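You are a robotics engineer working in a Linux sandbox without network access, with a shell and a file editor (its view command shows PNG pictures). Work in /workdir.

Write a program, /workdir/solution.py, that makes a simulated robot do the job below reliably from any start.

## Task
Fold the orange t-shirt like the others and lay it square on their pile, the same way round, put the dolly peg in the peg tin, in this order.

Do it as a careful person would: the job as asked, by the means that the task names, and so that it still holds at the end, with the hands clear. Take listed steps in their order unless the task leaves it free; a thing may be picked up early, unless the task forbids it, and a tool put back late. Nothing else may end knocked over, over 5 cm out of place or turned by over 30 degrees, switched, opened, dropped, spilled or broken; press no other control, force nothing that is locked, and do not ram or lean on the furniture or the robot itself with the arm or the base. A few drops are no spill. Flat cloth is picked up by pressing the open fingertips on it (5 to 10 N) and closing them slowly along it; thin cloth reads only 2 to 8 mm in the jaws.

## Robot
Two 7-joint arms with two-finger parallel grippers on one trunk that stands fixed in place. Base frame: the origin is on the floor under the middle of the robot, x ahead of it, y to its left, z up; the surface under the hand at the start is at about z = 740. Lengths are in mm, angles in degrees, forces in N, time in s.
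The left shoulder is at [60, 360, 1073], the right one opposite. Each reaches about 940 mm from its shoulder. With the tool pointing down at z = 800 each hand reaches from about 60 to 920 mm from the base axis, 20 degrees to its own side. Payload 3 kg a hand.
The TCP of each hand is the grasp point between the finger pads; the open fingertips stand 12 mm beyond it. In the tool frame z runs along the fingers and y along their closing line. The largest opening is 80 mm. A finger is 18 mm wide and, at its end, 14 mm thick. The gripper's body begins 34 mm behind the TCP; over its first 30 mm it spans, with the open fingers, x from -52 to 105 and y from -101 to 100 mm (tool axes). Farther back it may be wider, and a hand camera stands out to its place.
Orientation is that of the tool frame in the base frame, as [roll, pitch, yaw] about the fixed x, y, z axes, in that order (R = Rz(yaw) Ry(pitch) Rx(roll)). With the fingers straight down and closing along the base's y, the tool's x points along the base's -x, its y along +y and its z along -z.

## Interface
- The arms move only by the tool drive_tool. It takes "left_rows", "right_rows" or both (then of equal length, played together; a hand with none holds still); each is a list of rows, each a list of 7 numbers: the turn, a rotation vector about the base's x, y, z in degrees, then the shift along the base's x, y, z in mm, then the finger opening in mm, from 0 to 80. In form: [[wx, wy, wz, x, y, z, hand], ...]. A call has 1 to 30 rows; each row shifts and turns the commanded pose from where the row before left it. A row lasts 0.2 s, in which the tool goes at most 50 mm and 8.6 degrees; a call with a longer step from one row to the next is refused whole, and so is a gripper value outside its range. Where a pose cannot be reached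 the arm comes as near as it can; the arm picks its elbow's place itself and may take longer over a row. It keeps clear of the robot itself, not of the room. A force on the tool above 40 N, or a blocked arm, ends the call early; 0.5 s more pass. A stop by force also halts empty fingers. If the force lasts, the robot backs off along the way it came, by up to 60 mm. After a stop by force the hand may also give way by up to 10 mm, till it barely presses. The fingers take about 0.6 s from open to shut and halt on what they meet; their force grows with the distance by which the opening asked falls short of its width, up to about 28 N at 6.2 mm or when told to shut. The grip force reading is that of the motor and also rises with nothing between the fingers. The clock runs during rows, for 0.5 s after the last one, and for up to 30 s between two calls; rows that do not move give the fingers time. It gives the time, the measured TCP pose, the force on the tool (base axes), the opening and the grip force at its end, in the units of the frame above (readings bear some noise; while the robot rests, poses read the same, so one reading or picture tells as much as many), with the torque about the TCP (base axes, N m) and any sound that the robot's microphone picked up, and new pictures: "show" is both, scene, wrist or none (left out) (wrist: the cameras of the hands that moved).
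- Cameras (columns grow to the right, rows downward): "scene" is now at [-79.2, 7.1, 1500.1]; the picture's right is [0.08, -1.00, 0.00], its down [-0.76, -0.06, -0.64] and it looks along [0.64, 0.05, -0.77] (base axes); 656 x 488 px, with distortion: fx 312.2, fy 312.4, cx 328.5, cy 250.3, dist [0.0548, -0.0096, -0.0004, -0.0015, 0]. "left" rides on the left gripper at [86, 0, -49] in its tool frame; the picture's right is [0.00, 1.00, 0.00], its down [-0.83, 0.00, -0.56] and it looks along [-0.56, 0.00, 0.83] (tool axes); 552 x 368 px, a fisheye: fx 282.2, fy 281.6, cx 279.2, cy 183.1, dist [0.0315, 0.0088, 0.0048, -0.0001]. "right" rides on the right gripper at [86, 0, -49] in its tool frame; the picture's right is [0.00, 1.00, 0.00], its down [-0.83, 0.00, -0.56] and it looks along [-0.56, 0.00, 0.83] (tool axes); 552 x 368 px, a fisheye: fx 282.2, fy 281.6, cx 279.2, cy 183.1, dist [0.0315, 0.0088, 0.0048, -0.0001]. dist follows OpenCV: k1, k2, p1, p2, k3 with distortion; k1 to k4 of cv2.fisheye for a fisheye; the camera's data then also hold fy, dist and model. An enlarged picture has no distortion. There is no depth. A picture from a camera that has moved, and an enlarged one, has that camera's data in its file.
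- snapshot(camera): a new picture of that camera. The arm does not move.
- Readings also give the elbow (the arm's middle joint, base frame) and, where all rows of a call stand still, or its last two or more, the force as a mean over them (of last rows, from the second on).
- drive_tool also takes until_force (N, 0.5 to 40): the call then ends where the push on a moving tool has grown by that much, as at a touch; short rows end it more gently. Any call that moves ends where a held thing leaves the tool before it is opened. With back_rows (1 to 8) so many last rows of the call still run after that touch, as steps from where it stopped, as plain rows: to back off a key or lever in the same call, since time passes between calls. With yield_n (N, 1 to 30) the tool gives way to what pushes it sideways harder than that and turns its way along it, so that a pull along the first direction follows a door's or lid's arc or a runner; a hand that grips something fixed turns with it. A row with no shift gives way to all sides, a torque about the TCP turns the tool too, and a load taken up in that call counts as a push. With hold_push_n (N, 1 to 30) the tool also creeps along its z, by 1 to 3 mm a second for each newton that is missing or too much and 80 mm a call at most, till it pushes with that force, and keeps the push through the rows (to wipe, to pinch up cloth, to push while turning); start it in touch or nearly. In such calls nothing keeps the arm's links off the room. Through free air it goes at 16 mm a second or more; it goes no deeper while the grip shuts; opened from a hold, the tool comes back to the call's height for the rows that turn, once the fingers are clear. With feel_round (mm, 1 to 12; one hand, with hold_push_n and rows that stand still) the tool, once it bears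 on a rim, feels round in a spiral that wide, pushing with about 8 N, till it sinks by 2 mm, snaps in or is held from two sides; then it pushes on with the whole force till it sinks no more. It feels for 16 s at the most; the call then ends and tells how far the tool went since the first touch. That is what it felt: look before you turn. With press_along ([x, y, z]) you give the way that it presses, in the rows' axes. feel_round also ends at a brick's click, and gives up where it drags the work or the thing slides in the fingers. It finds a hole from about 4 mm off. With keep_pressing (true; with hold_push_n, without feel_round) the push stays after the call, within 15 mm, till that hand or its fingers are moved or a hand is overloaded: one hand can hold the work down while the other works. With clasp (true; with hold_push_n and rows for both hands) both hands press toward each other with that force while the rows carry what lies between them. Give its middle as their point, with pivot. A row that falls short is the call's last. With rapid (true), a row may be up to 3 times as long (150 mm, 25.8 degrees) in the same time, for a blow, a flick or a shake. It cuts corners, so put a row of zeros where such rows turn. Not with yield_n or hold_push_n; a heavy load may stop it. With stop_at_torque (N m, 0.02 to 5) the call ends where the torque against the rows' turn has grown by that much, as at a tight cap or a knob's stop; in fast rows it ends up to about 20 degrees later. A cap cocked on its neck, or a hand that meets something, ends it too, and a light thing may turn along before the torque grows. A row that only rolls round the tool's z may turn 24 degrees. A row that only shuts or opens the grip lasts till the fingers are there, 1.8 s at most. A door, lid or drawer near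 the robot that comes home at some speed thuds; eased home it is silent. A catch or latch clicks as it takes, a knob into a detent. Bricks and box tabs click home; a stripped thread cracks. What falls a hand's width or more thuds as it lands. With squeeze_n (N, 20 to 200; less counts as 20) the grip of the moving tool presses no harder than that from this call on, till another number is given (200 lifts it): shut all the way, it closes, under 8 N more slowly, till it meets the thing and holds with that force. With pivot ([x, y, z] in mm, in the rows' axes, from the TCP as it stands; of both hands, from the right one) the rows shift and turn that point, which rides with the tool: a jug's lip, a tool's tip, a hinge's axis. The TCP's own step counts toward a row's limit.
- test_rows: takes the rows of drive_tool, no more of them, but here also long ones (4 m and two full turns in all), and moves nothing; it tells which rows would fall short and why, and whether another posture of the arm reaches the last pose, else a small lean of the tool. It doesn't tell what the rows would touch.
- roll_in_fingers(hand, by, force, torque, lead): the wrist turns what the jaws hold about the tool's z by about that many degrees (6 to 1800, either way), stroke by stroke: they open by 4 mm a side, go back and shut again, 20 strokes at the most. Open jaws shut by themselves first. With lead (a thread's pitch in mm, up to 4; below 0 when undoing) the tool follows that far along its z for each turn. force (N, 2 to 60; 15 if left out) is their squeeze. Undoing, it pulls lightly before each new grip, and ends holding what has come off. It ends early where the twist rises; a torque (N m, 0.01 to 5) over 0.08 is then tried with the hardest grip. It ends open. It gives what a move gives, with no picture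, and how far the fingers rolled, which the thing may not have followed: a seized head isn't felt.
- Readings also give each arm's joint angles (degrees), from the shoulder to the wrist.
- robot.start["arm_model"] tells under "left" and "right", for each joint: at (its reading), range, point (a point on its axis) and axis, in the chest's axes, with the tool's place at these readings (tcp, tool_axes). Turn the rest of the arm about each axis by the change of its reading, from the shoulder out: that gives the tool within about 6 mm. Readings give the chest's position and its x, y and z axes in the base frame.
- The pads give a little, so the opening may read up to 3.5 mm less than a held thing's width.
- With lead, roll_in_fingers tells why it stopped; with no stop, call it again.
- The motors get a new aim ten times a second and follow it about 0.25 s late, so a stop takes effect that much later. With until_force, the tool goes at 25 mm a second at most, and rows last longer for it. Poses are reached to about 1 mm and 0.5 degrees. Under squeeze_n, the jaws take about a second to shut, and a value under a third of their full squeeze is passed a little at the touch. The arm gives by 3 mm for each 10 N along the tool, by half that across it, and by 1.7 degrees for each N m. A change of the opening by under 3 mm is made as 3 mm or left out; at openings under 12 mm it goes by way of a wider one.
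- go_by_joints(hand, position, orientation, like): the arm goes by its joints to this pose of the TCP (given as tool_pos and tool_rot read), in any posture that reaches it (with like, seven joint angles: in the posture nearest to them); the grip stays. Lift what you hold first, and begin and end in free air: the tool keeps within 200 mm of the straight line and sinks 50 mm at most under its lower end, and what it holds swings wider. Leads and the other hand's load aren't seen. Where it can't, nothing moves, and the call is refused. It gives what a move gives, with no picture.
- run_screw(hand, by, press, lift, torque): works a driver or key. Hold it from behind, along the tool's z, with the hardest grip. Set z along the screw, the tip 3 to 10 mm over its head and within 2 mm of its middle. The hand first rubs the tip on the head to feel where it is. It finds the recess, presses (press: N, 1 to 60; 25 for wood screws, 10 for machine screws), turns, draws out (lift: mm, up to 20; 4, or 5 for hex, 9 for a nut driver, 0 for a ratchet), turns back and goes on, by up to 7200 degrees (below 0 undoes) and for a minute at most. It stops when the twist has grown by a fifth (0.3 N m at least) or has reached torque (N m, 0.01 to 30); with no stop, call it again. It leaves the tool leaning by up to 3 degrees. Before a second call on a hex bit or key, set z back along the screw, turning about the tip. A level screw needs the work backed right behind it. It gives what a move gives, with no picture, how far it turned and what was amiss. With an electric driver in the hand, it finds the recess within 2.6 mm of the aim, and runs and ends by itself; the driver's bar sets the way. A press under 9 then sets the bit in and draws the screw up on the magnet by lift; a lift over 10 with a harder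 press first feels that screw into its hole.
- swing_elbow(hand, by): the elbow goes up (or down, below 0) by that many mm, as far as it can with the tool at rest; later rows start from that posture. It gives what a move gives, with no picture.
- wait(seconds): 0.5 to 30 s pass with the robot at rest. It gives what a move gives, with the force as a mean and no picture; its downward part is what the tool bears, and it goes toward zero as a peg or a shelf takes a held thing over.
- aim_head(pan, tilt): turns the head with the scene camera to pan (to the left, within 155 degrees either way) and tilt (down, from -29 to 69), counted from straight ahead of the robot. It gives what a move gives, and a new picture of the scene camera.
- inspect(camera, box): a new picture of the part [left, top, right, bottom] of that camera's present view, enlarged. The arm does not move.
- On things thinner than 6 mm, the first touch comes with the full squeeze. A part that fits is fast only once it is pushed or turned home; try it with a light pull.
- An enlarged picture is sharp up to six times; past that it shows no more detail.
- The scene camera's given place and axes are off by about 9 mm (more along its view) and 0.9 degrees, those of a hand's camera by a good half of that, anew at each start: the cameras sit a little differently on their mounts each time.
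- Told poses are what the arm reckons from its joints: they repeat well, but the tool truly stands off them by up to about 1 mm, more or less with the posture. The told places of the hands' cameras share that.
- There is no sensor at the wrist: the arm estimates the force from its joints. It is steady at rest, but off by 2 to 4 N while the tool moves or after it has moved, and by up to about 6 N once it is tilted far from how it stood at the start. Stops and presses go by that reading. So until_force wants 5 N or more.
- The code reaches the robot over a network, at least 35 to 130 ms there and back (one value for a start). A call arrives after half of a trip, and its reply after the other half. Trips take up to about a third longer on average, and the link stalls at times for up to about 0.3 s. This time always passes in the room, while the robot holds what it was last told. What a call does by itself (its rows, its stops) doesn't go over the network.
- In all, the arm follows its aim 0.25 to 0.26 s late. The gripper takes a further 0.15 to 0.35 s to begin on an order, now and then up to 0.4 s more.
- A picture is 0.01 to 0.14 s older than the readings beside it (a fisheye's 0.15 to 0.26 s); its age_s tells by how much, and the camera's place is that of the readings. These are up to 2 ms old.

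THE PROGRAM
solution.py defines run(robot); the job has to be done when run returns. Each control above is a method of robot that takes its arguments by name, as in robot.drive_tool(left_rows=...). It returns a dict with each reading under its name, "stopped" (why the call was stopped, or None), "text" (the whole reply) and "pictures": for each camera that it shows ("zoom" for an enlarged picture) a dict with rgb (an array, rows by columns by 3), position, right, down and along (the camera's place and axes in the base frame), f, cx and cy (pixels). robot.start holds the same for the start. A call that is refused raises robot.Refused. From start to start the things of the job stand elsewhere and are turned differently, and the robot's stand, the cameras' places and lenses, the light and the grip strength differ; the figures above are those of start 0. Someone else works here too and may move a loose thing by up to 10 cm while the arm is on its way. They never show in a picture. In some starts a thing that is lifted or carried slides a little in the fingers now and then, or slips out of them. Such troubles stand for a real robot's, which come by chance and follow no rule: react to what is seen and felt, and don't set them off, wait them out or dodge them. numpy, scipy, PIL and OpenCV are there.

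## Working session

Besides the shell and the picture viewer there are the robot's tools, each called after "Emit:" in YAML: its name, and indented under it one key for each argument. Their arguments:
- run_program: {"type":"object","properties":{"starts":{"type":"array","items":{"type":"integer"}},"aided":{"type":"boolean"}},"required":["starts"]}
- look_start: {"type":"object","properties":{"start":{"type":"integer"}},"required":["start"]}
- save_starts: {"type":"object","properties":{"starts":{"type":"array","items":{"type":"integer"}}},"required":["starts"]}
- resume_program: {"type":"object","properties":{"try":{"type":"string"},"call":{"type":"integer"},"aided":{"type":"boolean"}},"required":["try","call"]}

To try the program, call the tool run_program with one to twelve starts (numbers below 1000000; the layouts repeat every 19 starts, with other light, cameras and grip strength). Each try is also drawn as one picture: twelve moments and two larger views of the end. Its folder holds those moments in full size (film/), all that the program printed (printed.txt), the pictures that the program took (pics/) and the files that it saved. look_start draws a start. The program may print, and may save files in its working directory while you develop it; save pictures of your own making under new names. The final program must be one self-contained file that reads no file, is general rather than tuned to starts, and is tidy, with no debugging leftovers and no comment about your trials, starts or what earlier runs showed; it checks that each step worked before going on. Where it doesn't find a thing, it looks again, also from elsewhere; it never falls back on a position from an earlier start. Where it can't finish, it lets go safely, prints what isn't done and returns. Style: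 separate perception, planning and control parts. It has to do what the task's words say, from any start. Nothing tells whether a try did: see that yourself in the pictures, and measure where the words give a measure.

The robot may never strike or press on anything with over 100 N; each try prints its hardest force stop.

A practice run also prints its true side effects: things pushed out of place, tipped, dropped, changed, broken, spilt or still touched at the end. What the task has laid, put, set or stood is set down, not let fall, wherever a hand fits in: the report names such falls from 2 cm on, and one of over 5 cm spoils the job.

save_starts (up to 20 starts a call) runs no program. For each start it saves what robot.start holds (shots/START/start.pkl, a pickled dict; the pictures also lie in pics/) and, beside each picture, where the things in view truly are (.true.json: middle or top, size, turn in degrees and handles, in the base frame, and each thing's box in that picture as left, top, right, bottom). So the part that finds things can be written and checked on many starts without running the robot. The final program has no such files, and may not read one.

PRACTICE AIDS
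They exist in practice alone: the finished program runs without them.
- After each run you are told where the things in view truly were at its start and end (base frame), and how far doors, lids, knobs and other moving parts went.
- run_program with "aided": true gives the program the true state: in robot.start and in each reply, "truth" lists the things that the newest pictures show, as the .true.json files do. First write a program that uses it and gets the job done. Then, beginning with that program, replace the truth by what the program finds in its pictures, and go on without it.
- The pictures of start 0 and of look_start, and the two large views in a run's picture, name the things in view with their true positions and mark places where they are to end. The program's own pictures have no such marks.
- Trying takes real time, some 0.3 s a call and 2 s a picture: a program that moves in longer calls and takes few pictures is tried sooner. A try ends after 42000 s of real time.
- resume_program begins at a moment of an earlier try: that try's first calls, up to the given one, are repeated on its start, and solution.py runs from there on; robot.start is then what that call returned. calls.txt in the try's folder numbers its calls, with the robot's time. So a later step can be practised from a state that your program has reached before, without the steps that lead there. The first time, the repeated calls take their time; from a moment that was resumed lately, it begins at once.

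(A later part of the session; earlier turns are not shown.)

```bash
cd /workdir && wc -l src/*.py dev/*.py && cat src/a_common.py src/b1_view.py src/b2_things.py
```

```text
    77 src/a_common.py
   122 src/b1_view.py
   105 src/b2_things.py
   204 src/b3_shirt.py
    38 src/b4_slab.py
   242 src/c1_plan.py
   109 src/c2_fold.py
   199 src/d1_arms.py
   126 src/e1_unfold.py
   157 src/e2_fold.py
   223 dev/base.py
    16 dev/cols.py
    20 dev/e1.py
    15 dev/e10.py
    19 dev/e11.py
    14 dev/e12.py
    16 dev/e13.py
    63 dev/e2.py
    13 dev/e3.py
    13 dev/e4.py
    10 dev/e5.py
    14 dev/e6.py
    17 dev/e7.py
    16 dev/e8.py
    14 dev/e9.py
     4 dev/ed.py
   122 dev/hook.py
    22 dev/key.py
    27 dev/lay.py
    35 dev/mock.py
    20 dev/mont.py
    18 dev/pick.py
    16 dev/rows.py
    20 dev/s1.py
    29 dev/s2.py
    63 dev/s3.py
    16 dev/s4.py
    29 dev/s5.py
    21 dev/s6.py
    16 dev/s7.py
    56 dev/t1.py
    11 dev/t2.py
    21 dev/t3.py
    15 dev/t4.py
    14 dev/t5.py
    10 dev/t6.py
  2447 total
"""Fold the orange t-shirt, lay it on the pile of folded shirts, then put the dolly peg in its tin.

Lengths are in mm and angles in degrees, in the base frame. A hand's pose is the vector
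[x, y, z, yaw, lean_x, lean_y]: the fingers point down, turned by yaw, and the top of the
hand leans toward (lean_x, lean_y) by that vector's length.
"""
import itertools
from collections import namedtuple
from contextlib import contextmanager, suppress

import cv2
import numpy as np
from scipy import ndimage, optimize, stats
from scipy.spatial.transform import Rotation

TABLE = 740.0
PILE_TOP, TIN_FLOOR, TIN_RIM = TABLE + 42.0, TABLE + 4.0, TABLE + 30.0
PEG_LENGTH, PEG_WIDTH, PEG_OPENING = 100.0, 16.0, 40.0
HANDS = ('left', 'right')
SIDE = {'left': 1.0, 'right': -1.0}
OTHER = {'left': 'right', 'right': 'left'}
DOWN = np.diag([-1.0, 1.0, -1.0])
OPEN = 80.0
# The hands' cameras: place and axes in the tool frame, and their pictures in pixels.
CAMERA = np.array([86.0, 0.0, -49.0])
CAMERA_AXES = np.array([[0.0, 1.0, 0.0], [-0.83, 0.0, -0.56], [-0.56, 0.0, 0.83]])
PICTURE_SIZE, FOCAL_LENGTH = np.array([552, 368]), 282.0


class Setback(Exception):
    """A step did not work; the job lets go, looks again and goes on from what it sees."""


def unit(angle):
    return np.array([np.cos(np.radians(angle)), np.sin(np.radians(angle))])


def heading(vector):
    return np.degrees(np.arctan2(vector[1], vector[0]))


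def wrap(angle, period=360.0):
    return (angle + period / 2) % period - period / 2


def length(vectors):
    return np.linalg.norm(vectors, axis=-1)


def turned(points, angle):
    c, s = unit(angle)
    return np.asarray(points, float) @ np.array([[c, s], [-s, c]])


def make_pose(point, z, yaw, lean=(0.0, 0.0)):
    return np.array([point[0], point[1], z, yaw, lean[0], lean[1]], float)


def at_height(pose, z):
    return make_pose(pose, z, pose[3], pose[4:])


def tool_axes(pose):
    lean = Rotation.from_rotvec([-pose[5], pose[4], 0.0], degrees=True)
    return (lean * Rotation.from_euler('z', pose[3], degrees=True)).as_matrix() @ DOWN


class Frame(namedtuple('Frame', 'origin angle')):
    """A place and a direction on the table."""

    def to_table(self, points):
        return self.origin + turned(points, self.angle)

    def from_table(self, points):
        return turned(np.asarray(points) - self.origin, -self.angle)


# ======================================================================================
# Perception
# ======================================================================================

class Grid:
    """A raster on the table: columns run along x and rows along y."""

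    def __init__(self, low, high, cell):
        self.low, self.cell = np.array(low, float), cell
        self.points = np.stack(np.meshgrid(*(np.arange(a, b, cell) for a, b in zip(low, high))), -1)

    def place(self, cells):
        return self.low + np.asarray(cells, float) * self.cell

    def cells(self, points):
        return (np.asarray(points) - self.low) / self.cell

    def read(self, image, points):
        cells = self.cells(points)
        return ndimage.map_coordinates(image, [cells[..., 1], cells[..., 0]], order=1, mode='nearest')

    def fill(self, *polygons):
        image = np.zeros(self.points.shape[:2], np.uint8)
        for polygon in polygons:
            if len(polygon) > 2:
                cv2.fillPoly(image, [np.round(self.cells(polygon) * 16).astype(np.int32)], 1, shift=4)
        return image > 0

    def outline(self, mask):
        contours, _ = cv2.findContours(mask.astype(np.uint8), cv2.RETR_EXTERNAL, cv2.CHAIN_APPROX_NONE)
        return self.place(max(contours, key=len)[:, 0])


class View:
    """A picture of a hand's camera; mount is that camera's shift and turn off its told place."""

    def __init__(self, picture, pose, mount):
        tool = tool_axes(pose)
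        told = np.column_stack([picture['right'], picture['down'], picture['along']])
        self.rgb = np.ascontiguousarray(picture['rgb'])
        self.origin = np.array(picture['position']) + tool @ mount[:3]
        self.axes = Rotation.from_rotvec(tool @ mount[3:], degrees=True).as_matrix() @ told
        self.centre = np.array([picture['cx'], picture['cy']])
        self.focal = np.array([picture['f'], picture.get('fy', picture['f'])])
        self.fisheye = picture['dist'] if picture.get('model') == 'fisheye' else None

    def from_above(self, grid, z):
        """The picture laid on the level z, and where it shows that level clear of the open fingers."""
        points = np.dstack([grid.points, np.full(grid.points.shape[:2], z)])
        local = (points - self.origin) @ self.axes
        across = length(local[..., :2]) + 1e-9
        angle = np.minimum(np.arctan2(across, local[..., 2]), 1.5)
        radius = np.tan(angle) if self.fisheye is None else angle * np.polyval([*self.fisheye[::-1], 1], angle ** 2)
        pixels = (self.centre + self.focal * local[..., :2] * (radius / across)[..., None]).astype(np.float32)
        inside = np.all((pixels > 1) & (pixels < np.array(self.rgb.shape[1::-1]) - 2), -1)
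        fingers = (local[..., 1] > 0.31 * local[..., 2]) & (np.abs(local[..., 0]) > 0.28 * local[..., 2])
        return cv2.remap(self.rgb, pixels, None, cv2.INTER_LINEAR), inside & ~fingers

    def bearings(self, points, z):
        rays = np.column_stack([points, np.full(len(points), z)]) - self.origin
        return rays / length(rays)[:, None] @ self.axes


def common_features(views):
    """For each two views, the bearings of the small features that both of them show."""
    grid, z, patch = Grid((200, -1000), (1100, 1000), 2.0), TABLE + 10, (15, 15)
    details, usable = [], []
    for view in views:
        rgb, seen = view.from_above(grid, z)
        grey = np.log(rgb.mean(-1) + 6)
        fine = cv2.GaussianBlur(grey, (0, 0), 1) - cv2.GaussianBlur(grey, (0, 0), 5)
        details.append(np.clip(128 + 300 * fine, 0, 255).astype(np.uint8))
        usable.append(ndimage.minimum_filter(seen, 25))
    for i, j in itertools.combinations(range(len(views)), 2):
        mask = (usable[i] & usable[j]).astype(np.uint8)
        first = cv2.goodFeaturesToTrack(details[i], 400, 0.02, 6, mask=mask, blockSize=7)
        if first is None:
            continue
        second = cv2.calcOpticalFlowPyrLK(details[i], details[j], first, None, winSize=patch, maxLevel=2)[0]
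        alike = [cv2.matchTemplate(cv2.getRectSubPix(details[i], patch, a), cv2.getRectSubPix(details[j], patch, b),
                                   cv2.TM_CCOEFF_NORMED)[0, 0] > 0.85 for a, b in zip(first[:, 0], second[:, 0])]
        yield (i, j, views[i].bearings(grid.place(first[alike, 0]), z),
               views[j].bearings(grid.place(second[alike, 0]), z))


def find_mount(shots):
    """How a hand's camera sits, from pictures at several poses: the rays to one feature must meet."""
    mount, usual = np.zeros(6), np.array([3.0, 3.0, 3.0, 0.3, 0.3, 0.3])
    pairs = list(common_features([View(picture, pose, mount) for picture, pose in shots]))

    def misses(trial):
        views = [View(picture, pose, trial) for picture, pose in shots]
        pixels = [np.zeros(0)]
        for i, j, first, second in pairs:
            base = views[j].origin - views[i].origin
            a, b = first @ views[i].axes.T, second @ views[j].axes.T
            spread = np.hypot(length(np.cross(a, base)), length(np.cross(b, base)))
            pixels.append(views[i].focal[0] * (np.cross(a, b) @ base) / (spread + 1e-6))
        return np.concatenate(pixels)

    for limit in (10.0, 2.0, 1.0):
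        good = np.abs(misses(mount)) < limit
        mount = optimize.least_squares(lambda m: np.r_[misses(m)[good] / 0.5, m / usual], mount,
                                       loss='soft_l1', x_scale=usual).x
    return mount


def tint(rgb):
    """Two colour values that do not depend on brightness: warmth and greenness."""
    level = np.log(cv2.GaussianBlur(rgb.astype(np.float32), (0, 0), 0.8) + 6)
    return np.stack([level[..., 0] - level[..., 2], level[..., 1] - (level[..., 0] + level[..., 2]) / 2], -1)


def find_table_tint(views):
    """The table's colour as this camera shows it; all other colours are judged against it."""
    grid = Grid((350, -500), (800, 500), 5.0)
    pictures = [view.from_above(grid, TABLE) for view in views]
    tints = np.concatenate([tint(rgb)[seen] for rgb, seen in pictures])
    usual = np.median(tints, 0)
    return np.median(tints[length(tints - usual) < 0.12], 0)


def blobs(mask, grid, least):
    """The connected parts of a mask that cover at least that many square mm, largest first."""
    _, labels, sizes, _ = cv2.connectedComponentsWithStats(mask.astype(np.uint8))
    areas = sizes[1:, cv2.CC_STAT_AREA] * grid.cell ** 2
    return [labels == index + 1 for index in np.argsort(-areas) if areas[index] >= least]


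def find_blob(mask, grid, areas, name):
    """The outline of the largest part of a mask whose area lies in a range."""
    parts = [part for part in blobs(mask, grid, areas[0]) if part.sum() * grid.cell ** 2 < areas[1]]
    if not parts:
        raise Setback(f'{name} is not in sight')
    return grid.outline(parts[0])


def depth_inside(mask, grid):
    return np.minimum(cv2.distanceTransform(mask.astype(np.uint8), cv2.DIST_L2, 5), 1e4) * grid.cell


def without_specks(mask, grid, size):
    cells = int(size / grid.cell) | 1
    return cv2.morphologyEx(mask.astype(np.uint8), cv2.MORPH_OPEN, np.ones((cells, cells), np.uint8)) > 0


class Sight:
    """A view laid on a level of the table and sorted by colour."""

    def __init__(self, view, table_tint, grid, z):
        self.view, self.table_tint, self.grid = view, table_tint, grid
        self.rgb, self.seen = view.from_above(grid, z)
        warm, green = np.moveaxis(tint(self.rgb) - table_tint, -1, 0)
        self.bare = self.seen & (np.abs(warm) < 0.16) & (np.abs(green) < 0.06)
        self.orange = without_specks(self.seen & (warm > 0.8) & (np.abs(green + 0.04) < 0.17), grid, 3)
        self.yellow = without_specks(self.seen & (warm > 0.7) & (green > 0.14), grid, 3)
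        self.wood = without_specks(self.seen & (np.abs(warm - 0.62) < 0.28) & (np.abs(green - 0.04) < 0.09), grid, 3)
        self.green = without_specks(self.seen & (warm < 0.45) & (green > 0.19), grid, 3)

    def on_level(self, z):
        return Sight(self.view, self.table_tint, self.grid, z)


class TableMap:
    """Where the table is and what stands on it."""

    GRID = Grid((150, -1050), (1150, 900), 3.0)

    def __init__(self, sights):
        grid = self.GRID
        self.sights = sights
        bare = blobs(without_specks(self.agreed('bare', 0.3), grid, 12), grid, 1e5)
        if not bare:
            raise Setback('the table is not in sight')
        rows = np.flatnonzero(bare[0].any(1))
        near = grid.points[rows, bare[0][rows].argmax(1)]
        slope, offset = stats.siegelslopes(near[:, 0], near[:, 1])
        outline = grid.outline(bare[0] & (grid.points @ (1, -slope) >= offset))
        self.top = grid.fill(cv2.convexHull(outline.astype(np.float32))[:, 0])
        self.from_edge = depth_inside(self.top, grid) - depth_inside(~self.top, grid)
        self._set_things(self.top & ~bare[0], self.agreed('yellow') | self.agreed('wood'))

    def agreed(self, colour, share=0.5):
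        seen = sum(sight.seen.astype(int) for sight in self.sights)
        return sum(getattr(sight, colour).astype(int) for sight in self.sights) > share * seen

    def _find(self, colour, areas, name):
        return find_blob(self.agreed(colour) & (self.from_edge > -9), self.GRID, areas, name).mean(0)

    def find_shirt(self):
        return self._find('orange', (6e3, 3e5), 'the orange shirt')

    def find_pile(self):
        return self._find('green', (15e3, 9e4), 'the pile of shirts')

    def find_tin(self):
        return self._find('yellow', (6e3, 4e4), 'the peg tin')

    def _set_things(self, things, low):
        grid = self.GRID
        self.things, self.low = without_specks(things & (self.from_edge > 9), grid, 8), low
        tall = without_specks(self.things & (depth_inside(~without_specks(low, grid, 8), grid) > 15), grid, 8)
        self.from_things, self.from_tall = (depth_inside(~mask, grid) - depth_inside(mask, grid)
                                            for mask in (self.things, tall))

    def update(self, sight):
        """Take in what has moved; what the shirt hides stays as it was last seen."""
        sight = Sight(sight.view, sight.table_tint, self.GRID, TABLE)
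        known = ndimage.minimum_filter(sight.seen, 5)
        known &= depth_inside(~ndimage.binary_fill_holes(sight.orange), self.GRID) > 25
        self._set_things(np.where(known, ~sight.bare, self.things),
                         np.where(known, sight.yellow | sight.wood, self.low))

    def leave_out(self, polygon):
        self._set_things(self.things & ~self.GRID.fill(polygon), self.low)

    def clearance(self, points, tall=False):
        """How far points are from all things, or from those that are taller than the tin."""
        return self.GRID.read(self.from_tall if tall else self.from_things, points)

    def inset(self, points):
        return self.GRID.read(self.from_edge, points)

    def room(self, points):
        return np.minimum(self.clearance(points), self.inset(points))
```

```bash
cd /workdir && cat src/b3_shirt.py src/b4_slab.py
```

```text
def mirrored(half):
    return np.vstack([half, np.array(half, float)[::-1] * (1, -1)])


# The cut of the t-shirt: x runs from the hem to the collar. TRUNK leaves out the sleeves' loose ends.
SHIRT_LENGTH, HEM, SHOULDER_END, PRINT = 435.0, (0.0, 158.0), (402.0, 133.0), (290.0, 0.0)
SHIRT = mirrored([HEM, (265, 160), (255, 192), (337, 246), SHOULDER_END, (SHIRT_LENGTH, 56), (423, 25)])
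TRUNK = mirrored([HEM, (265, 160), (270, 182), (368, 188), SHOULDER_END, (SHIRT_LENGTH, 56), (423, 25)])
# The outline of the collar: x runs from between its tips toward the hem.
COLLAR = mirrored([(19, 84), (12, 64), (0, 55), (4, 38), (6, 12)])

Edge = namedtuple('Edge', 'point inward')


class Cloth:
    """The orange shirt as seen from above."""

    def __init__(self, sight):
        self.sight, self.grid = sight, sight.grid
        self.outline = find_blob(sight.orange, sight.grid, (3e3, 3e5), 'the orange shirt')
        self.mask = self.grid.fill(self.outline)
        self.points = self.grid.points[self.mask]
        self.middle = self.points.mean(0)
        self.area = len(self.points) * self.grid.cell ** 2
        self.print_shows = bool(blobs(without_specks(self.mask & ~sight.orange & ~sight.bare, self.grid, 9),
                                      self.grid, 400))

    def innermost(self):
        return self.points[np.argmax(depth_inside(self.mask, self.grid)[self.mask])]

    def edge_at(self, point, radius=45.0):
        """The edge at a point of the outline, and the share of a disc there that is cloth."""
        near = self.points[length(self.points - point) < radius]
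        return Edge(point, heading(near.mean(0) - point)), len(near) * (self.grid.cell / radius) ** 2 / np.pi

    def tips(self, away_from):
        """The corners that stick out, first those that are sharp and far from a point."""
        hull = cv2.convexHull(self.outline.astype(np.float32))[:, 0].astype(float)
        ranked = sorted(map(self.edge_at, hull), key=lambda tip: 300 * tip[1] - length(tip[0].point - away_from))
        tips = []
        for edge, _ in ranked:
            if all(length(edge.point - tip.point) > 40 for tip in tips):
                tips.append(edge)
        return tips

    def outermost(self, near, direction, radius):
        """The point of the outline near a place that lies farthest in a direction."""
        distance = length(self.outline - near)
        close = self.outline[distance <= max(radius, distance.min() + 10)]
        return close[np.argmax(close @ unit(direction))]


def cut(polygon, normal, offset):
    """The part of a polygon where point @ normal <= offset."""
    over = polygon @ normal - offset
    part = []
    for a, b, over_a, over_b in zip(polygon, np.roll(polygon, -1, 0), over, np.roll(over, -1)):
        if over_a <= 0:
            part.append(a)
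        if over_a * over_b < 0:
            part.append(a + (b - a) * over_a / (over_a - over_b))
    return np.reshape(part, (-1, 2))


class Lie(namedtuple('Lie', 'x y angle scale_x scale_y crease_angle crease_offset')):
    """How the shirt lies: spread out, with what is beyond one straight crease turned over."""

    NO_CREASE = 1000.0

    def beyond(self, points):
        return np.asarray(points) @ unit(self.crease_angle) - self.crease_offset

    def to_table(self, points):
        folded = points - 2 * np.maximum(self.beyond(points), 0)[..., None] * unit(self.crease_angle)
        return turned(folded * (self.scale_x, self.scale_y), self.angle) + (self.x, self.y)

    def layers(self, shape):
        normal = unit(self.crease_angle)
        return [self.to_table(cut(shape, sign * normal, sign * self.crease_offset)) for sign in (1, -1)]

    def misfit(self, mask, grid):
        """The share of the seen cloth that this lie fails to explain."""
        trunk, whole = grid.fill(*self.layers(TRUNK)), grid.fill(*self.layers(SHIRT))
        wrong = (trunk & ~mask).sum() + (mask & ~whole).sum() + 0.3 * (whole & ~trunk & ~mask).sum()
        return wrong / mask.sum() + 3 * ((self.scale_x - 0.98) ** 2 + (self.scale_y - 0.98) ** 2)


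class LieFinder:
    """Fits the shirt's cut to its outline: coarsely over all creases and turns, then finely."""

    STEP = 5

    def __init__(self):
        grid = Grid((-500, -600), (900, 600), 6.0)
        self.lies = [Lie(0, 0, 0, 0.98, 0.98, 0, Lie.NO_CREASE)]
        for angle in range(0, 180, 10):
            along = SHIRT @ unit(angle)
            self.lies += [Lie(0, 0, 0, 0.98, 0.98, angle, offset)
                          for offset in np.arange(along.min() + 50, along.max() - 40, 20)]
        self.middles, self.spectra, self.areas = map(np.array, zip(*(
            self._signature(grid.fill(*lie.layers(SHIRT)), grid) for lie in self.lies)))

    def _signature(self, mask, grid):
        middle = grid.points[mask].mean(0)
        radii = np.arange(5.0, 340.0, 10.0)
        rings = middle + radii[:, None, None] * unit(np.arange(0, 360, self.STEP)).T
        polar = grid.read(mask.astype(np.float32), rings) * np.sqrt(radii)[:, None]
        return middle, np.fft.rfft(polar), (polar ** 2).sum()

    def fit(self, cloth, creased):
        """The best lie with or without a crease, and its misfit."""
        grid = Grid(cloth.middle - 360, cloth.middle + 360, 4.0)
        mask = grid.fill(cloth.outline[::4])
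        middle, spectrum, _ = self._signature(mask, grid)
        wrong = self.areas[:, None] - 2 * np.fft.irfft((spectrum * self.spectra.conj()).sum(1))
        wrong[ndimage.minimum_filter1d(wrong, 9, axis=1, mode='wrap') < wrong] = np.inf
        wrong[slice(0, 1) if creased else slice(1, None)] = np.inf
        fits = []
        for index, turn in zip(*np.unravel_index(np.argsort(wrong, None)[:16 if creased else 3], wrong.shape)):
            x, y = middle - turned(self.middles[index], turn * self.STEP)
            rough = self.lies[index]._replace(x=x, y=y, angle=turn * self.STEP)
            fits.append(self._refine(rough, mask, grid, 7 if creased else 5))
        return min(fits, key=lambda fit: fit[1])

    @staticmethod
    def _refine(rough, mask, grid, free):
        pivot = np.array([SHIRT_LENGTH / 2, 0.0])

        def varied(change):
            lie = Lie(*(np.array(rough) + np.pad(change, (0, 7 - free)) * (12, 12, 4, 0.03, 0.03, 5, 12)))
            lie = lie._replace(crease_offset=lie.crease_offset
                               + pivot @ (unit(lie.crease_angle) - unit(rough.crease_angle)))
            x, y = rough.to_table(pivot) - lie.to_table(pivot) + 2 * np.array(lie[:2]) - rough[:2]
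            return lie._replace(x=x, y=y)

        best = optimize.minimize(lambda change: varied(change).misfit(mask, grid), np.zeros(free),
                                 method='Nelder-Mead', options={'initial_simplex': np.eye(free + 1, free, -1),
                                                                'xatol': 0.05, 'fatol': 1e-3, 'maxfev': 250})
        return varied(best.x), best.fun


def cover_depth(lie, part, point):
    """How deep a point on the table lies within the layer that a part of the cut does not belong to."""
    cover = lie.layers(TRUNK)[int(lie.beyond(part) <= 0)].astype(np.float32)
    return cv2.pointPolygonTest(cover, point, True) if len(cover) > 2 else -np.inf


def find_collar(outline, rough):
    """The collar near a rough frame (origin between its tips, x toward the hem), and how far the outline is off it."""
    grid = Grid(rough.origin - 170, rough.origin + 170, 1.0)
    mask = grid.fill(outline)
    inside = depth_inside(mask, grid) - depth_inside(~mask, grid)
    profile = np.concatenate([np.linspace(a, b, 5) for a, b in zip(COLLAR, COLLAR[1:])])
    origins = rough.to_table(Grid((-40, -40), (41, 41), 2.0).points.reshape(-1, 2))
    fits = []
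    for angle in rough.angle + np.arange(-16, 17, 2):
        misses = np.sqrt(np.mean(grid.read(inside, origins[:, None] + turned(profile, angle)) ** 2, 1))
        fits.append((Frame(origins[np.argmin(misses)], angle), misses.min()))
    return min(fits, key=lambda fit: fit[1])


def collar_of(cloth, lie):
    top, below = lie.to_table(np.array([[SHIRT_LENGTH, 0.0], [SHIRT_LENGTH - 10, 0.0]]))
    return find_collar(cloth.outline, Frame(top, heading(below - top)))


def lies_face_up(cloth, lie, point):
    return cloth.print_shows == (lie.beyond(point) * lie.beyond(PRINT) > 0)


def shoulder_holds(cloth, lie):
    """Pairs of free edges on the wearer's right and left shoulder, the best first."""
    collar, miss = collar_of(cloth, lie)
    options = {1: [], -1: []}
    for side, out in itertools.product(options, (80, 96, 112, 130, 150)):
        place = collar.to_table((0.5 * out - 26, side * out))
        edge = Edge(cloth.outline[np.argmin(length(cloth.outline - place))], collar.angle)
        covered = cover_depth(lie, (SHIRT_LENGTH, 0), edge.point + 26 * unit(edge.inward))
        if miss < 4.6 and covered < 10 and length(edge.point - place) < 25:
            options[side].append((abs(out - 112) + 3 * max(covered + 15, 0), edge))
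    order = -1 if lies_face_up(cloth, lie, (SHIRT_LENGTH, 0)) else 1
    pairs = sorted(itertools.product(*options.values()), key=lambda pair: pair[0][0] + pair[1][0])
    return [[edge for _, edge in pair[::order]] for pair in pairs]


def hem_holds(cloth, lie):
    """The pair of edges beside the wearer's right and left corner of the hem, if both lie free."""
    edges = []
    for side in (-1, 1):
        inside = np.array([25, (HEM[1] - 25) * side])
        place, within, above, aside = lie.to_table(inside + [(-25, 25 * side), (0, 0), (1, 0), (0, -15 * side)])
        corner = cloth.outermost(place, heading(place - within), 50)
        if length(corner - place) > 55 or cover_depth(lie, inside, within) > -8:
            return []
        edges.append(Edge(corner + aside - within, heading(above - within)))
    return [edges[::-1] if lies_face_up(cloth, lie, (0, 0)) != (lie.beyond((0, 0)) > 0) else edges]


def reach_out(outline, frame, along, side):
    """How far an outline reaches from a frame's x axis to one side, around a place along it."""
    x, y = frame.from_table(outline).T
    return (side * y[np.abs(x - along) < 20]).max(initial=0)


class Slab:
    """Something oblong as seen from above: its frame lies at its middle, with x along its straight sides."""

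    def __init__(self, outline, about=None):
        middle, sides, angle = cv2.minAreaRect(outline.astype(np.float32))
        about = angle + 90 * (sides[1] > sides[0]) if about is None else about
        frame = Frame(np.array(middle), about + wrap(angle - about, 90))
        local = frame.from_table(outline)
        flanks = local[np.abs(local[:, 0]) < local[:, 0].max() - 35]
        if len(flanks) > 40:
            slopes = [stats.siegelslopes(*flanks[flanks[:, 1] * side > 0][::3].T[::-1])[0] for side in (1, -1)]
            frame = Frame(frame.origin, frame.angle + heading((1.0, np.mean(slopes))))
            local = frame.from_table(outline)
        self.outline = outline
        self.frame = Frame(frame.to_table((local.min(0) + local.max(0)) / 2), frame.angle)
        self.size = np.ptp(local, axis=0)
        self.fullness = cv2.contourArea(outline.astype(np.float32)) / self.size.prod()

    def collar(self, direction=1):
        """The collar at the end toward which x points, or at the other end, and how far the outline is off it."""
        end = self.frame.to_table((direction * self.size[0] / 2, 0))
        return find_collar(self.outline, Frame(end, self.frame.angle + 90 + 90 * direction))

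    def collar_first(self):
        return self if self.collar()[1] < self.collar(-1)[1] else Slab(self.outline, self.frame.angle + 180)


def find_peg(wood, ground, grid):
    """The dolly peg: a wooden thing of its length and width with its ground all round it, or None."""
    found = [(1.3, None)]
    for part in blobs(ndimage.binary_closing(wood, np.ones((int(6 / grid.cell) | 1,) * 2)), grid, 500):
        middle, sides, angle = cv2.minAreaRect(grid.points[part].astype(np.float32))
        around = ground[np.abs(depth_inside(~part, grid) - 12) < 4].mean()
        unlike = abs(max(sides) - PEG_LENGTH) / 30 + abs(min(sides) - PEG_WIDTH) / 20 + 2 * (1 - around)
        found.append((unlike, Frame(np.array(middle), angle + 90 * (sides[1] > sides[0]))))
    return min(found, key=lambda option: option[0])[1]
```

```bash
cd /workdir && cat src/c1_plan.py src/c2_fold.py
```

```text
# ======================================================================================
# Planning
# ======================================================================================

SHOULDER = {hand: np.array([60.0, 360.0 * side, 1073.0]) for hand, side in SIDE.items()}
UPPER_ARM, FOREARM, WRIST_BACK, WRIST_ASIDE = 326.6, 392.8, 207.0, 88.0
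LEAST_STRETCH, MOST_STRETCH, ARM_RADIUS = 245.0, 703.0, 52.0
YAW_RANGE = 145.0
THING_HEIGHT = 55.0
HOP_Z, TRAVEL_Z = TABLE + 90.0, TABLE + 240.0
PARKING = {hand: make_pose((300.0, 600.0 * side), TABLE + 320, -45.0 * side) for hand, side in SIDE.items()}
# The underside of the gripper's body and of its camera, in the tool frame.
UNDERSIDE = np.array([(x, y, -34.0) for x in (-34, 34) for y in range(-100, 101, 25)]
                     + [(x, y, -34.0) for x in (-52, 70, 105) for y in (-24, 24)])

Pinch = namedtuple('Pinch', 'pose slide width cost')


def yaw_middle(hand, point):
    """The yaw at which the wrist's last joint stands in the middle of its range."""
    return heading(point[:2] - SHOULDER[hand][:2]) - 45.0 * SIDE[hand]


def within_wrist(hand, point, yaw):
    middle = yaw_middle(hand, point)
    return middle + wrap(yaw - middle)


def wrist_of(hand, pose):
    """The middle of the wrist, and the direction of its hinge toward the other arm."""
    along = tool_axes(pose)[:, 2]
    flange = pose[:3] - WRIST_BACK * along
    hinge = np.cross(along, flange - SHOULDER[hand])
    hinge /= length(hinge)
    return flange - WRIST_ASIDE * np.cross(hinge, along), hinge * SIDE[hand]


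def stretch_of(hand, pose):
    return length(wrist_of(hand, pose)[0] - SHOULDER[hand])


def in_reach(hand, pose):
    return (LEAST_STRETCH <= stretch_of(hand, pose) <= MOST_STRETCH
            and abs(pose[3] - yaw_middle(hand, pose)) <= YAW_RANGE)


def eased(hand, pose):
    """The pose turned into the wrist's range, and leaning to or from the shoulder as far as its reach needs."""
    pose = pose.copy()
    middle = yaw_middle(hand, pose)
    pose[3] = np.clip(pose[3], middle - YAW_RANGE + 1, middle + YAW_RANGE - 1)
    step = unit(heading(SHOULDER[hand][:2] - pose[:2])) * (2.0 if stretch_of(hand, pose) > FOREARM else -2.0)
    while length(pose[4:]) < 54 and not in_reach(hand, pose):
        pose[4:] += step
    return pose


def posture(hand, pose):
    """Roughly the joint angles with which the arm holds a pose with its elbow up, and the place of that elbow."""
    reach = wrist_of(hand, pose)[0] - SHOULDER[hand]
    span, bearing = length(reach), heading(reach)
    at_shoulder, at_elbow = (np.degrees(np.arccos(np.clip((UPPER_ARM ** 2 + a ** 2 - b ** 2) / (2 * UPPER_ARM * a), -1, 1)))
                             for a, b in ((span, FOREARM), (FOREARM, span)))
    slant = heading((reach[2], length(reach[:2]))) - at_shoulder
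    upper, elbow = slant - 14.6, 206.8 - at_elbow
    angles = [-SIDE[hand] * bearing, upper, 0.0, elbow, 0.0, 180 - upper - elbow + pose[4:] @ unit(bearing),
              SIDE[hand] * (pose[3] - bearing)]
    up, out = UPPER_ARM * unit(slant)
    return angles, SHOULDER[hand] + (*(out * unit(bearing)), up)


def arm_balls(hand, pose):
    """The middles of a row of balls that covers the forearm and the hand."""
    (wrist, hinge), elbow = wrist_of(hand, pose), posture(hand, pose)[1]
    in_hand = np.array([(0, 0, -240), (0, 0, -140), (0, 55, -70), (0, -55, -70), (60, 0, -70)])
    return np.vstack([np.linspace(elbow, wrist + 80 * hinge, 5), wrist, pose[:3] + in_hand @ tool_axes(pose).T])


def gap_between(balls, others):
    return length(balls[:, None] - others).min() - 2 * ARM_RADIUS


def arm_gap(poses):
    return gap_between(*itertools.starmap(arm_balls, poses.items()))


def is_clear(pose, width, table, headroom=14.0):
    """Whether the hand keeps off the table with its body, and off what stands there altogether."""
    fingers = [(x, side * (width / 2 + 14), 10.0) for x in (-9, 9) for side in (-1, 1)]
    points = pose[:3] + np.vstack([UNDERSIDE, fingers]) @ tool_axes(pose).T
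    return points[:len(UNDERSIDE), 2].min() > TABLE + headroom and all(
        np.all(table.clearance(points[points[:, 2] < top, :2], tall) > 14)
        for top, tall in ((TIN_RIM + 8, False), (TABLE + THING_HEIGHT, True)))


def plan_letting_go(hand, pose, table):
    """The pose brought within reach and raised till the hand's body is off the cloth and off other things."""
    while pose[2] < HOP_Z and not is_clear(eased(hand, pose), 28.0, table, headroom=38.0):
        pose = at_height(pose, pose[2] + 3)
    return eased(hand, pose)


def camera_pose(point, height, yaw, lean=24.0):
    """The pose that holds the hand's camera over a point; at this lean it looks straight down past the fingers."""
    pose = make_pose(point, TABLE + height, yaw, lean * unit(yaw))
    pose[:3] -= tool_axes(pose) @ CAMERA
    return pose


def plan_look(hand, point, height, yaw_now):
    """A pose from which the hand's camera sees a point from above, or from as near there as it gets."""
    easy = SHOULDER[hand][:2] + (450.0, 0.0)
    for share in np.linspace(0, 1, 21):
        for yaw in sorted(range(-270, 271, 15), key=lambda yaw: abs(yaw - yaw_now)):
            pose = camera_pose(point + share * (easy - point), height, yaw)
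            if in_reach(hand, pose):
                return pose
    raise Setback('there is no pose to look from')


def picture_box(pose, point, radius):
    """The part of the hand camera's picture that shows a circle on the table."""
    circle = np.column_stack([point + radius * unit(np.arange(0, 360, 15)).T, np.full(24, TABLE)])
    rays = ((circle - pose[:3]) @ tool_axes(pose) - CAMERA) @ CAMERA_AXES.T
    across = length(rays[:, :2])[:, None]
    pixels = PICTURE_SIZE / 2 + FOCAL_LENGTH * rays[:, :2] / across * np.arctan2(across, rays[:, 2:])
    pixels = np.clip(pixels, 0, PICTURE_SIZE - 1)
    return [int(value) for value in (*pixels.min(0), *pixels.max(0))]


def make_pinch(hand, spot, closing, flip, lean, width=40.0, tilt=1.5):
    """A pinch of an edge: the inner finger stays on the cloth at the spot, the outer one scoops the edge up to it.

    The tilt lowers the outer finger, but not onto the table, where it would jam as it slides.
    """
    slide = (width / 2 - 4) * unit(closing)
    pose = make_pose(spot - width / 2 * unit(closing), TABLE + 12, within_wrist(hand, spot, closing + flip),
                     lean * unit(closing + 90) - tilt * unit(closing))
    return Pinch(pose, slide, width, 0.0)


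def possible_pinches(hand, edge, depth, table, yaw_wanted, swivel):
    """The pinches of an edge that are within reach and clear of other things, the handiest first."""
    spot = edge.point + depth * unit(edge.inward)
    options = []
    for turn, flip, lean in itertools.product(range(-swivel, swivel + 1, 15), (-90, 90), range(-30, 31, 6)):
        pinch = make_pinch(hand, spot, edge.inward + turn, flip, lean)
        twist = 0.05 * abs(pinch.pose[3] - yaw_wanted) + 0.1 * abs(pinch.pose[3] - yaw_middle(hand, spot))
        options.append(pinch._replace(cost=abs(turn) + 1.5 * abs(lean) + twist))
    for pinch in sorted(options, key=lambda pinch: pinch.cost):
        ends = pinch.pose, pinch.pose + np.r_[pinch.slide, np.zeros(4)]
        if all(in_reach(hand, pose) and is_clear(pose, pinch.width, table) for pose in ends):
            yield pinch


def plan_pinch(hand, edge, depth, table, yaw_wanted, swivel):
    return next(possible_pinches(hand, edge, depth, table, yaw_wanted, swivel), None)


def plan_two_pinches(edges, table, swivel):
    """Ever deeper pinches of two edges by the left and the right hand, with the cameras turned outward."""
    ahead = wrap(heading(edges[0].point - edges[1].point) - 90)
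    plans = []
    for depth in (26, 34, 42):
        options = [[(pinch, arm_balls(hand, pinch.pose))
                    for pinch in possible_pinches(hand, edge, depth, table, ahead - 90 * SIDE[hand], swivel)
                    if abs(pinch.pose[3] - ahead + 90 * SIDE[hand]) < 90] for hand, edge in zip(HANDS, edges)]
        pairs = sorted(itertools.product(*options), key=lambda pair: pair[0][0].cost + pair[1][0].cost)
        best = next((pair for pair in pairs if gap_between(pair[0][1], pair[1][1]) > 0), None)
        if best is None:
            break
        plans.append({hand: pinch for hand, (pinch, _) in zip(HANDS, best)})
    return plans


def plan_lane(table):
    """Where to spread the shirt: the frame's origin is at the collar and its x runs to the hem."""
    def along_lane(shape):
        points = np.concatenate([np.linspace(a, b, 5) for a, b in zip(shape, np.roll(shape, -1, 0))])
        return points * (-1, 1) + (SHIRT_LENGTH, 0)

    def lack(have, want):
        return np.maximum(want - have, 0) ** 2

    origins = Grid((220, -650), (620, 450), 10.0).points.reshape(-1, 1, 2)
    best = []
    for angle in range(-30, 31, 3):
        trunk, whole = (origins + turned(along_lane(shape), angle) for shape in (TRUNK, SHIRT))
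        cost = 20 * lack(table.inset(trunk).min(1), 25) + lack(table.clearance(trunk).min(1), 80)
        cost += lack(table.clearance(whole).min(1), 40) + 2.5 * angle ** 2
        for hand, side in SIDE.items():
            near, far = (length(origins[:, 0] + turned((along, 75 * side), angle) - SHOULDER[hand][:2])
                         for along in (20, SHIRT_LENGTH))
            cost += 10 * lack(near, 330) + 0.1 * lack(740, far) + 2 * lack(830, far)
        best.append((cost.min(), Frame(origins[np.argmin(cost), 0], float(angle))))
    return min(best, key=lambda option: option[0])[1]


class Pair(namedtuple('Pair', 'lane yaws span')):
    """Both hands abreast of the lane."""

    def at(self, along, z, aside=0.0):
        """The hands' poses, leaning apart where the arms would meet."""
        for lean in range(0, 25, 4):
            poses = {hand: eased(hand, make_pose(self.lane.to_table((along, aside + side * self.span / 2)), z,
                                                 self.yaws[hand], lean * unit(self.lane.angle + 90 * side)))
                     for hand, side in SIDE.items()}
            if arm_gap(poses) > 15:
                break
        return poses


def plan_laying_away(pair, table):
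    """The hands' first and last poses for laying the hanging shirt down away from the robot."""
    def cost(place):
        ends = pair.lane.to_table(np.add(place, [(0, pair.span / 2), (0, -pair.span / 2)]))
        reach = length(pair.lane.to_table(np.add(place, (-235, 0))) - SHOULDER['left'][:2])
        return (0.2 * length(np.subtract(place, (385, 0))) + 0.5 * max(reach - 820, 0)
                - min(table.clearance(ends).min(), 50))

    if pair.span < 400:
        return pair.at(-20, TABLE + 450), pair.at(415, TABLE + 32)
    along, aside = min(itertools.product(range(345, 416, 10), range(-40, 81, 10)), key=cost)
    return pair.at(along - 365, TABLE + 350, aside), pair.at(along, TABLE + 32, aside)


def plan_laying_toward(pair):
    """The hands' first and last poses for laying the hanging shirt down toward the robot."""
    for along in range(540, 400, -10):
        first = pair.at(along, TABLE + 425)
        if all(in_reach(hand, first[hand]) for hand in HANDS):
            break
    return first, pair.at(45, TABLE + 26)


def plan_drawing(first, last, count=6):
    """A way that lays hanging cloth down behind the hand: level at first, then ever steeper."""
    shares = np.linspace(0, 1, count + 1)
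    return [at_height(first + share * (last - first), first[2] + share ** 1.25 * (last[2] - first[2]))
            for share in shares]


Flap = namedtuple('Flap', 'edge target arch')
FLAP_DEPTH = 24.0


def plan_flap(outline, frame, side, half_width):
    """What is to be turned onto the shirt's back next on one side: the hem's corner, the sleeve or nothing."""
    points = frame.from_table(outline) * (1, side)
    along, out = points.T
    hem = along[np.abs(out) < 60].max()
    if out[along > hem - 70].max() > half_width + 20:
        corner = points[np.argmax(along + out)]
        tip = points[np.argmax(out - 5 * np.abs(along - corner[0] + 22))]
        when_flat = (hem - 22, HEM[1])
    elif out[along < 200].max() > half_width + 30:
        off_sleeve = 2 * np.maximum(np.abs(along - 112) - 20, 0) + 1e3 * (out < half_width + 28)
        tip = when_flat = points[np.argmax(out - off_sleeve)]
    else:
        return None
    crease = half_width - 3
    swing = when_flat[1] - FLAP_DEPTH - crease
    target = frame.to_table((when_flat[0], side * (crease - swing)))
    return Flap(Edge(frame.to_table(tip * (1, side)), frame.angle - 90 * side), target, 0.65 * swing)


def plan_arch(first, last, arch, count=7):
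    """A way over half an ellipse."""
    return [first + (last - first) * (1 - cos) / 2 + (0, 0, arch * sin, 0, 0, 0)
            for cos, sin in unit(np.linspace(0, 180, count + 1)[1:]).T]


def plan_flap_hand(flap, depth, table, yaws):
    """The hand that turns a flap over most easily, its pinch and the pose at which it lets go."""
    options = []
    for hand in HANDS:
        pinch = plan_pinch(hand, flap.edge, depth, table, yaws[hand], swivel=60)
        if pinch:
            inward = unit(flap.edge.inward)
            swivel = wrap(heading(pinch.slide) - flap.edge.inward)
            target = flap.target - (depth - FLAP_DEPTH) * inward
            wanted = make_pose(target, TABLE + 38, pinch.pose[3] - swivel, 10 * inward)
            last = plan_letting_go(hand, wanted, table)
            options.append((pinch.cost + 1.5 * length(last - wanted), hand, pinch, last))
    if not options:
        raise Setback('no hand gets at the side of the shirt')
    return min(options, key=lambda option: option[0])[1:]


def shoulder_edges(strip):
    """The edges beside the collar of a shirt whose sides are folded in, the left one first."""
    along, across = strip.frame.from_table(strip.outline).T
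    edges = []
    for side in (1, -1):
        y = side * (reach_out(strip.outline, strip.frame, along.min() + 40, side) - 20)
        edges.append(Edge(strip.frame.to_table((along[np.abs(across - y) < 3].min(), y)), strip.frame.angle))
    return sorted(edges, key=lambda edge: -edge.point[1])


def plan_halving(strip, poses, table):
    """The ways on which the hands carry the shoulders over, so that the collar ends just beyond the hem."""
    frame, end = strip.frame, strip.size[0] / 2
    held = np.mean([pose[:2] for pose in poses.values()], 0)
    hem_middle = np.mean([side * reach_out(strip.outline, frame, end - 30, side) for side in (1, -1)])
    shift = frame.to_table((V['over'] - frame.from_table(held)[0], hem_middle)) - held
    ways = {}
    for hand, first in poses.items():
        last = plan_letting_go(hand, make_pose(first[:2] + shift, TABLE + 38, first[3], first[4:]), table)
        ways[hand] = [at_height(first + share * (last - first), max(TABLE + z, last[2])) for share, z in
                      ((0.07, 70), (0.25, 140), (0.51, 180), (0.77, 140), (0.96, 75), (1.0, 0))]
    return ways


def plan_peg_grips(hand, peg, floor, table):
    """The poses in which a hand can hold a peg that lies on a floor, by how the peg then sits in the fingers."""
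    grips = {}
    for flip, pitch, roll in itertools.product((0, 180), range(-30, 31, 6), (-18, 18, -12, 12, -6, 6, 0)):
        lean = pitch * unit(peg.angle) + roll * unit(peg.angle + 90)
        z = floor + 13.5 + 0.4 * abs(roll) + 0.08 * abs(pitch)
        pose = make_pose(peg.origin, z, within_wrist(hand, peg.origin, peg.angle + flip), lean)
        pose[:2] += (z - floor - PEG_WIDTH / 2) * np.radians(lean)
        if in_reach(hand, pose) and (table is None or is_clear(pose, PEG_OPENING, table)):
            twist = abs(pose[3] - yaw_middle(hand, pose))
            grips[flip, pitch] = abs(pitch) / 2 + 2 * abs(roll) + 0.03 * twist, pose
    return grips


def plan_peg_move(peg, tin, table):
    """A hand and its poses to take the peg and to set it down: in the tin, or else where the other hand gets at it."""
    def moves(hand, places, floor, obstacles):
        takes = plan_peg_grips(hand, peg, TABLE, table)
        for extra, place in places:
            for sit, (cost, pose) in plan_peg_grips(hand, place, floor, obstacles).items():
                if sit in takes:
                    yield extra + cost + takes[sit][0], hand, takes[sit][1], pose

    in_tin = [(abs(turn), Frame(tin.origin, tin.angle + flip + turn)) for flip in (0, 180) for turn in (-15, 0, 15)]
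    options = [move for hand in HANDS for move in moves(hand, in_tin, TIN_FLOOR, None)]
    if not options:
        points = Grid((350, -400), (800, 400), 20.0).points.reshape(-1, 2)
        reach = np.max([length(points - SHOULDER[hand][:2]) for hand in HANDS], 0)
        cost = 3 * np.maximum(150 - table.room(points), 0) + np.maximum(reach - 720, 0)
        spot = points[np.argmin(cost + 0.1 * length(points - peg.origin))]
        between = [(0.1 * abs(wrap(angle - peg.angle)), Frame(spot, angle)) for angle in range(0, 360, 30)]
        if length(spot - peg.origin) > 40:
            options = [move for hand in HANDS for move in moves(hand, between, TABLE, table)]
    if not options:
        raise Setback('no hand gets at both the peg and its tin')
    return min(options, key=lambda option: option[0])[1:]
```

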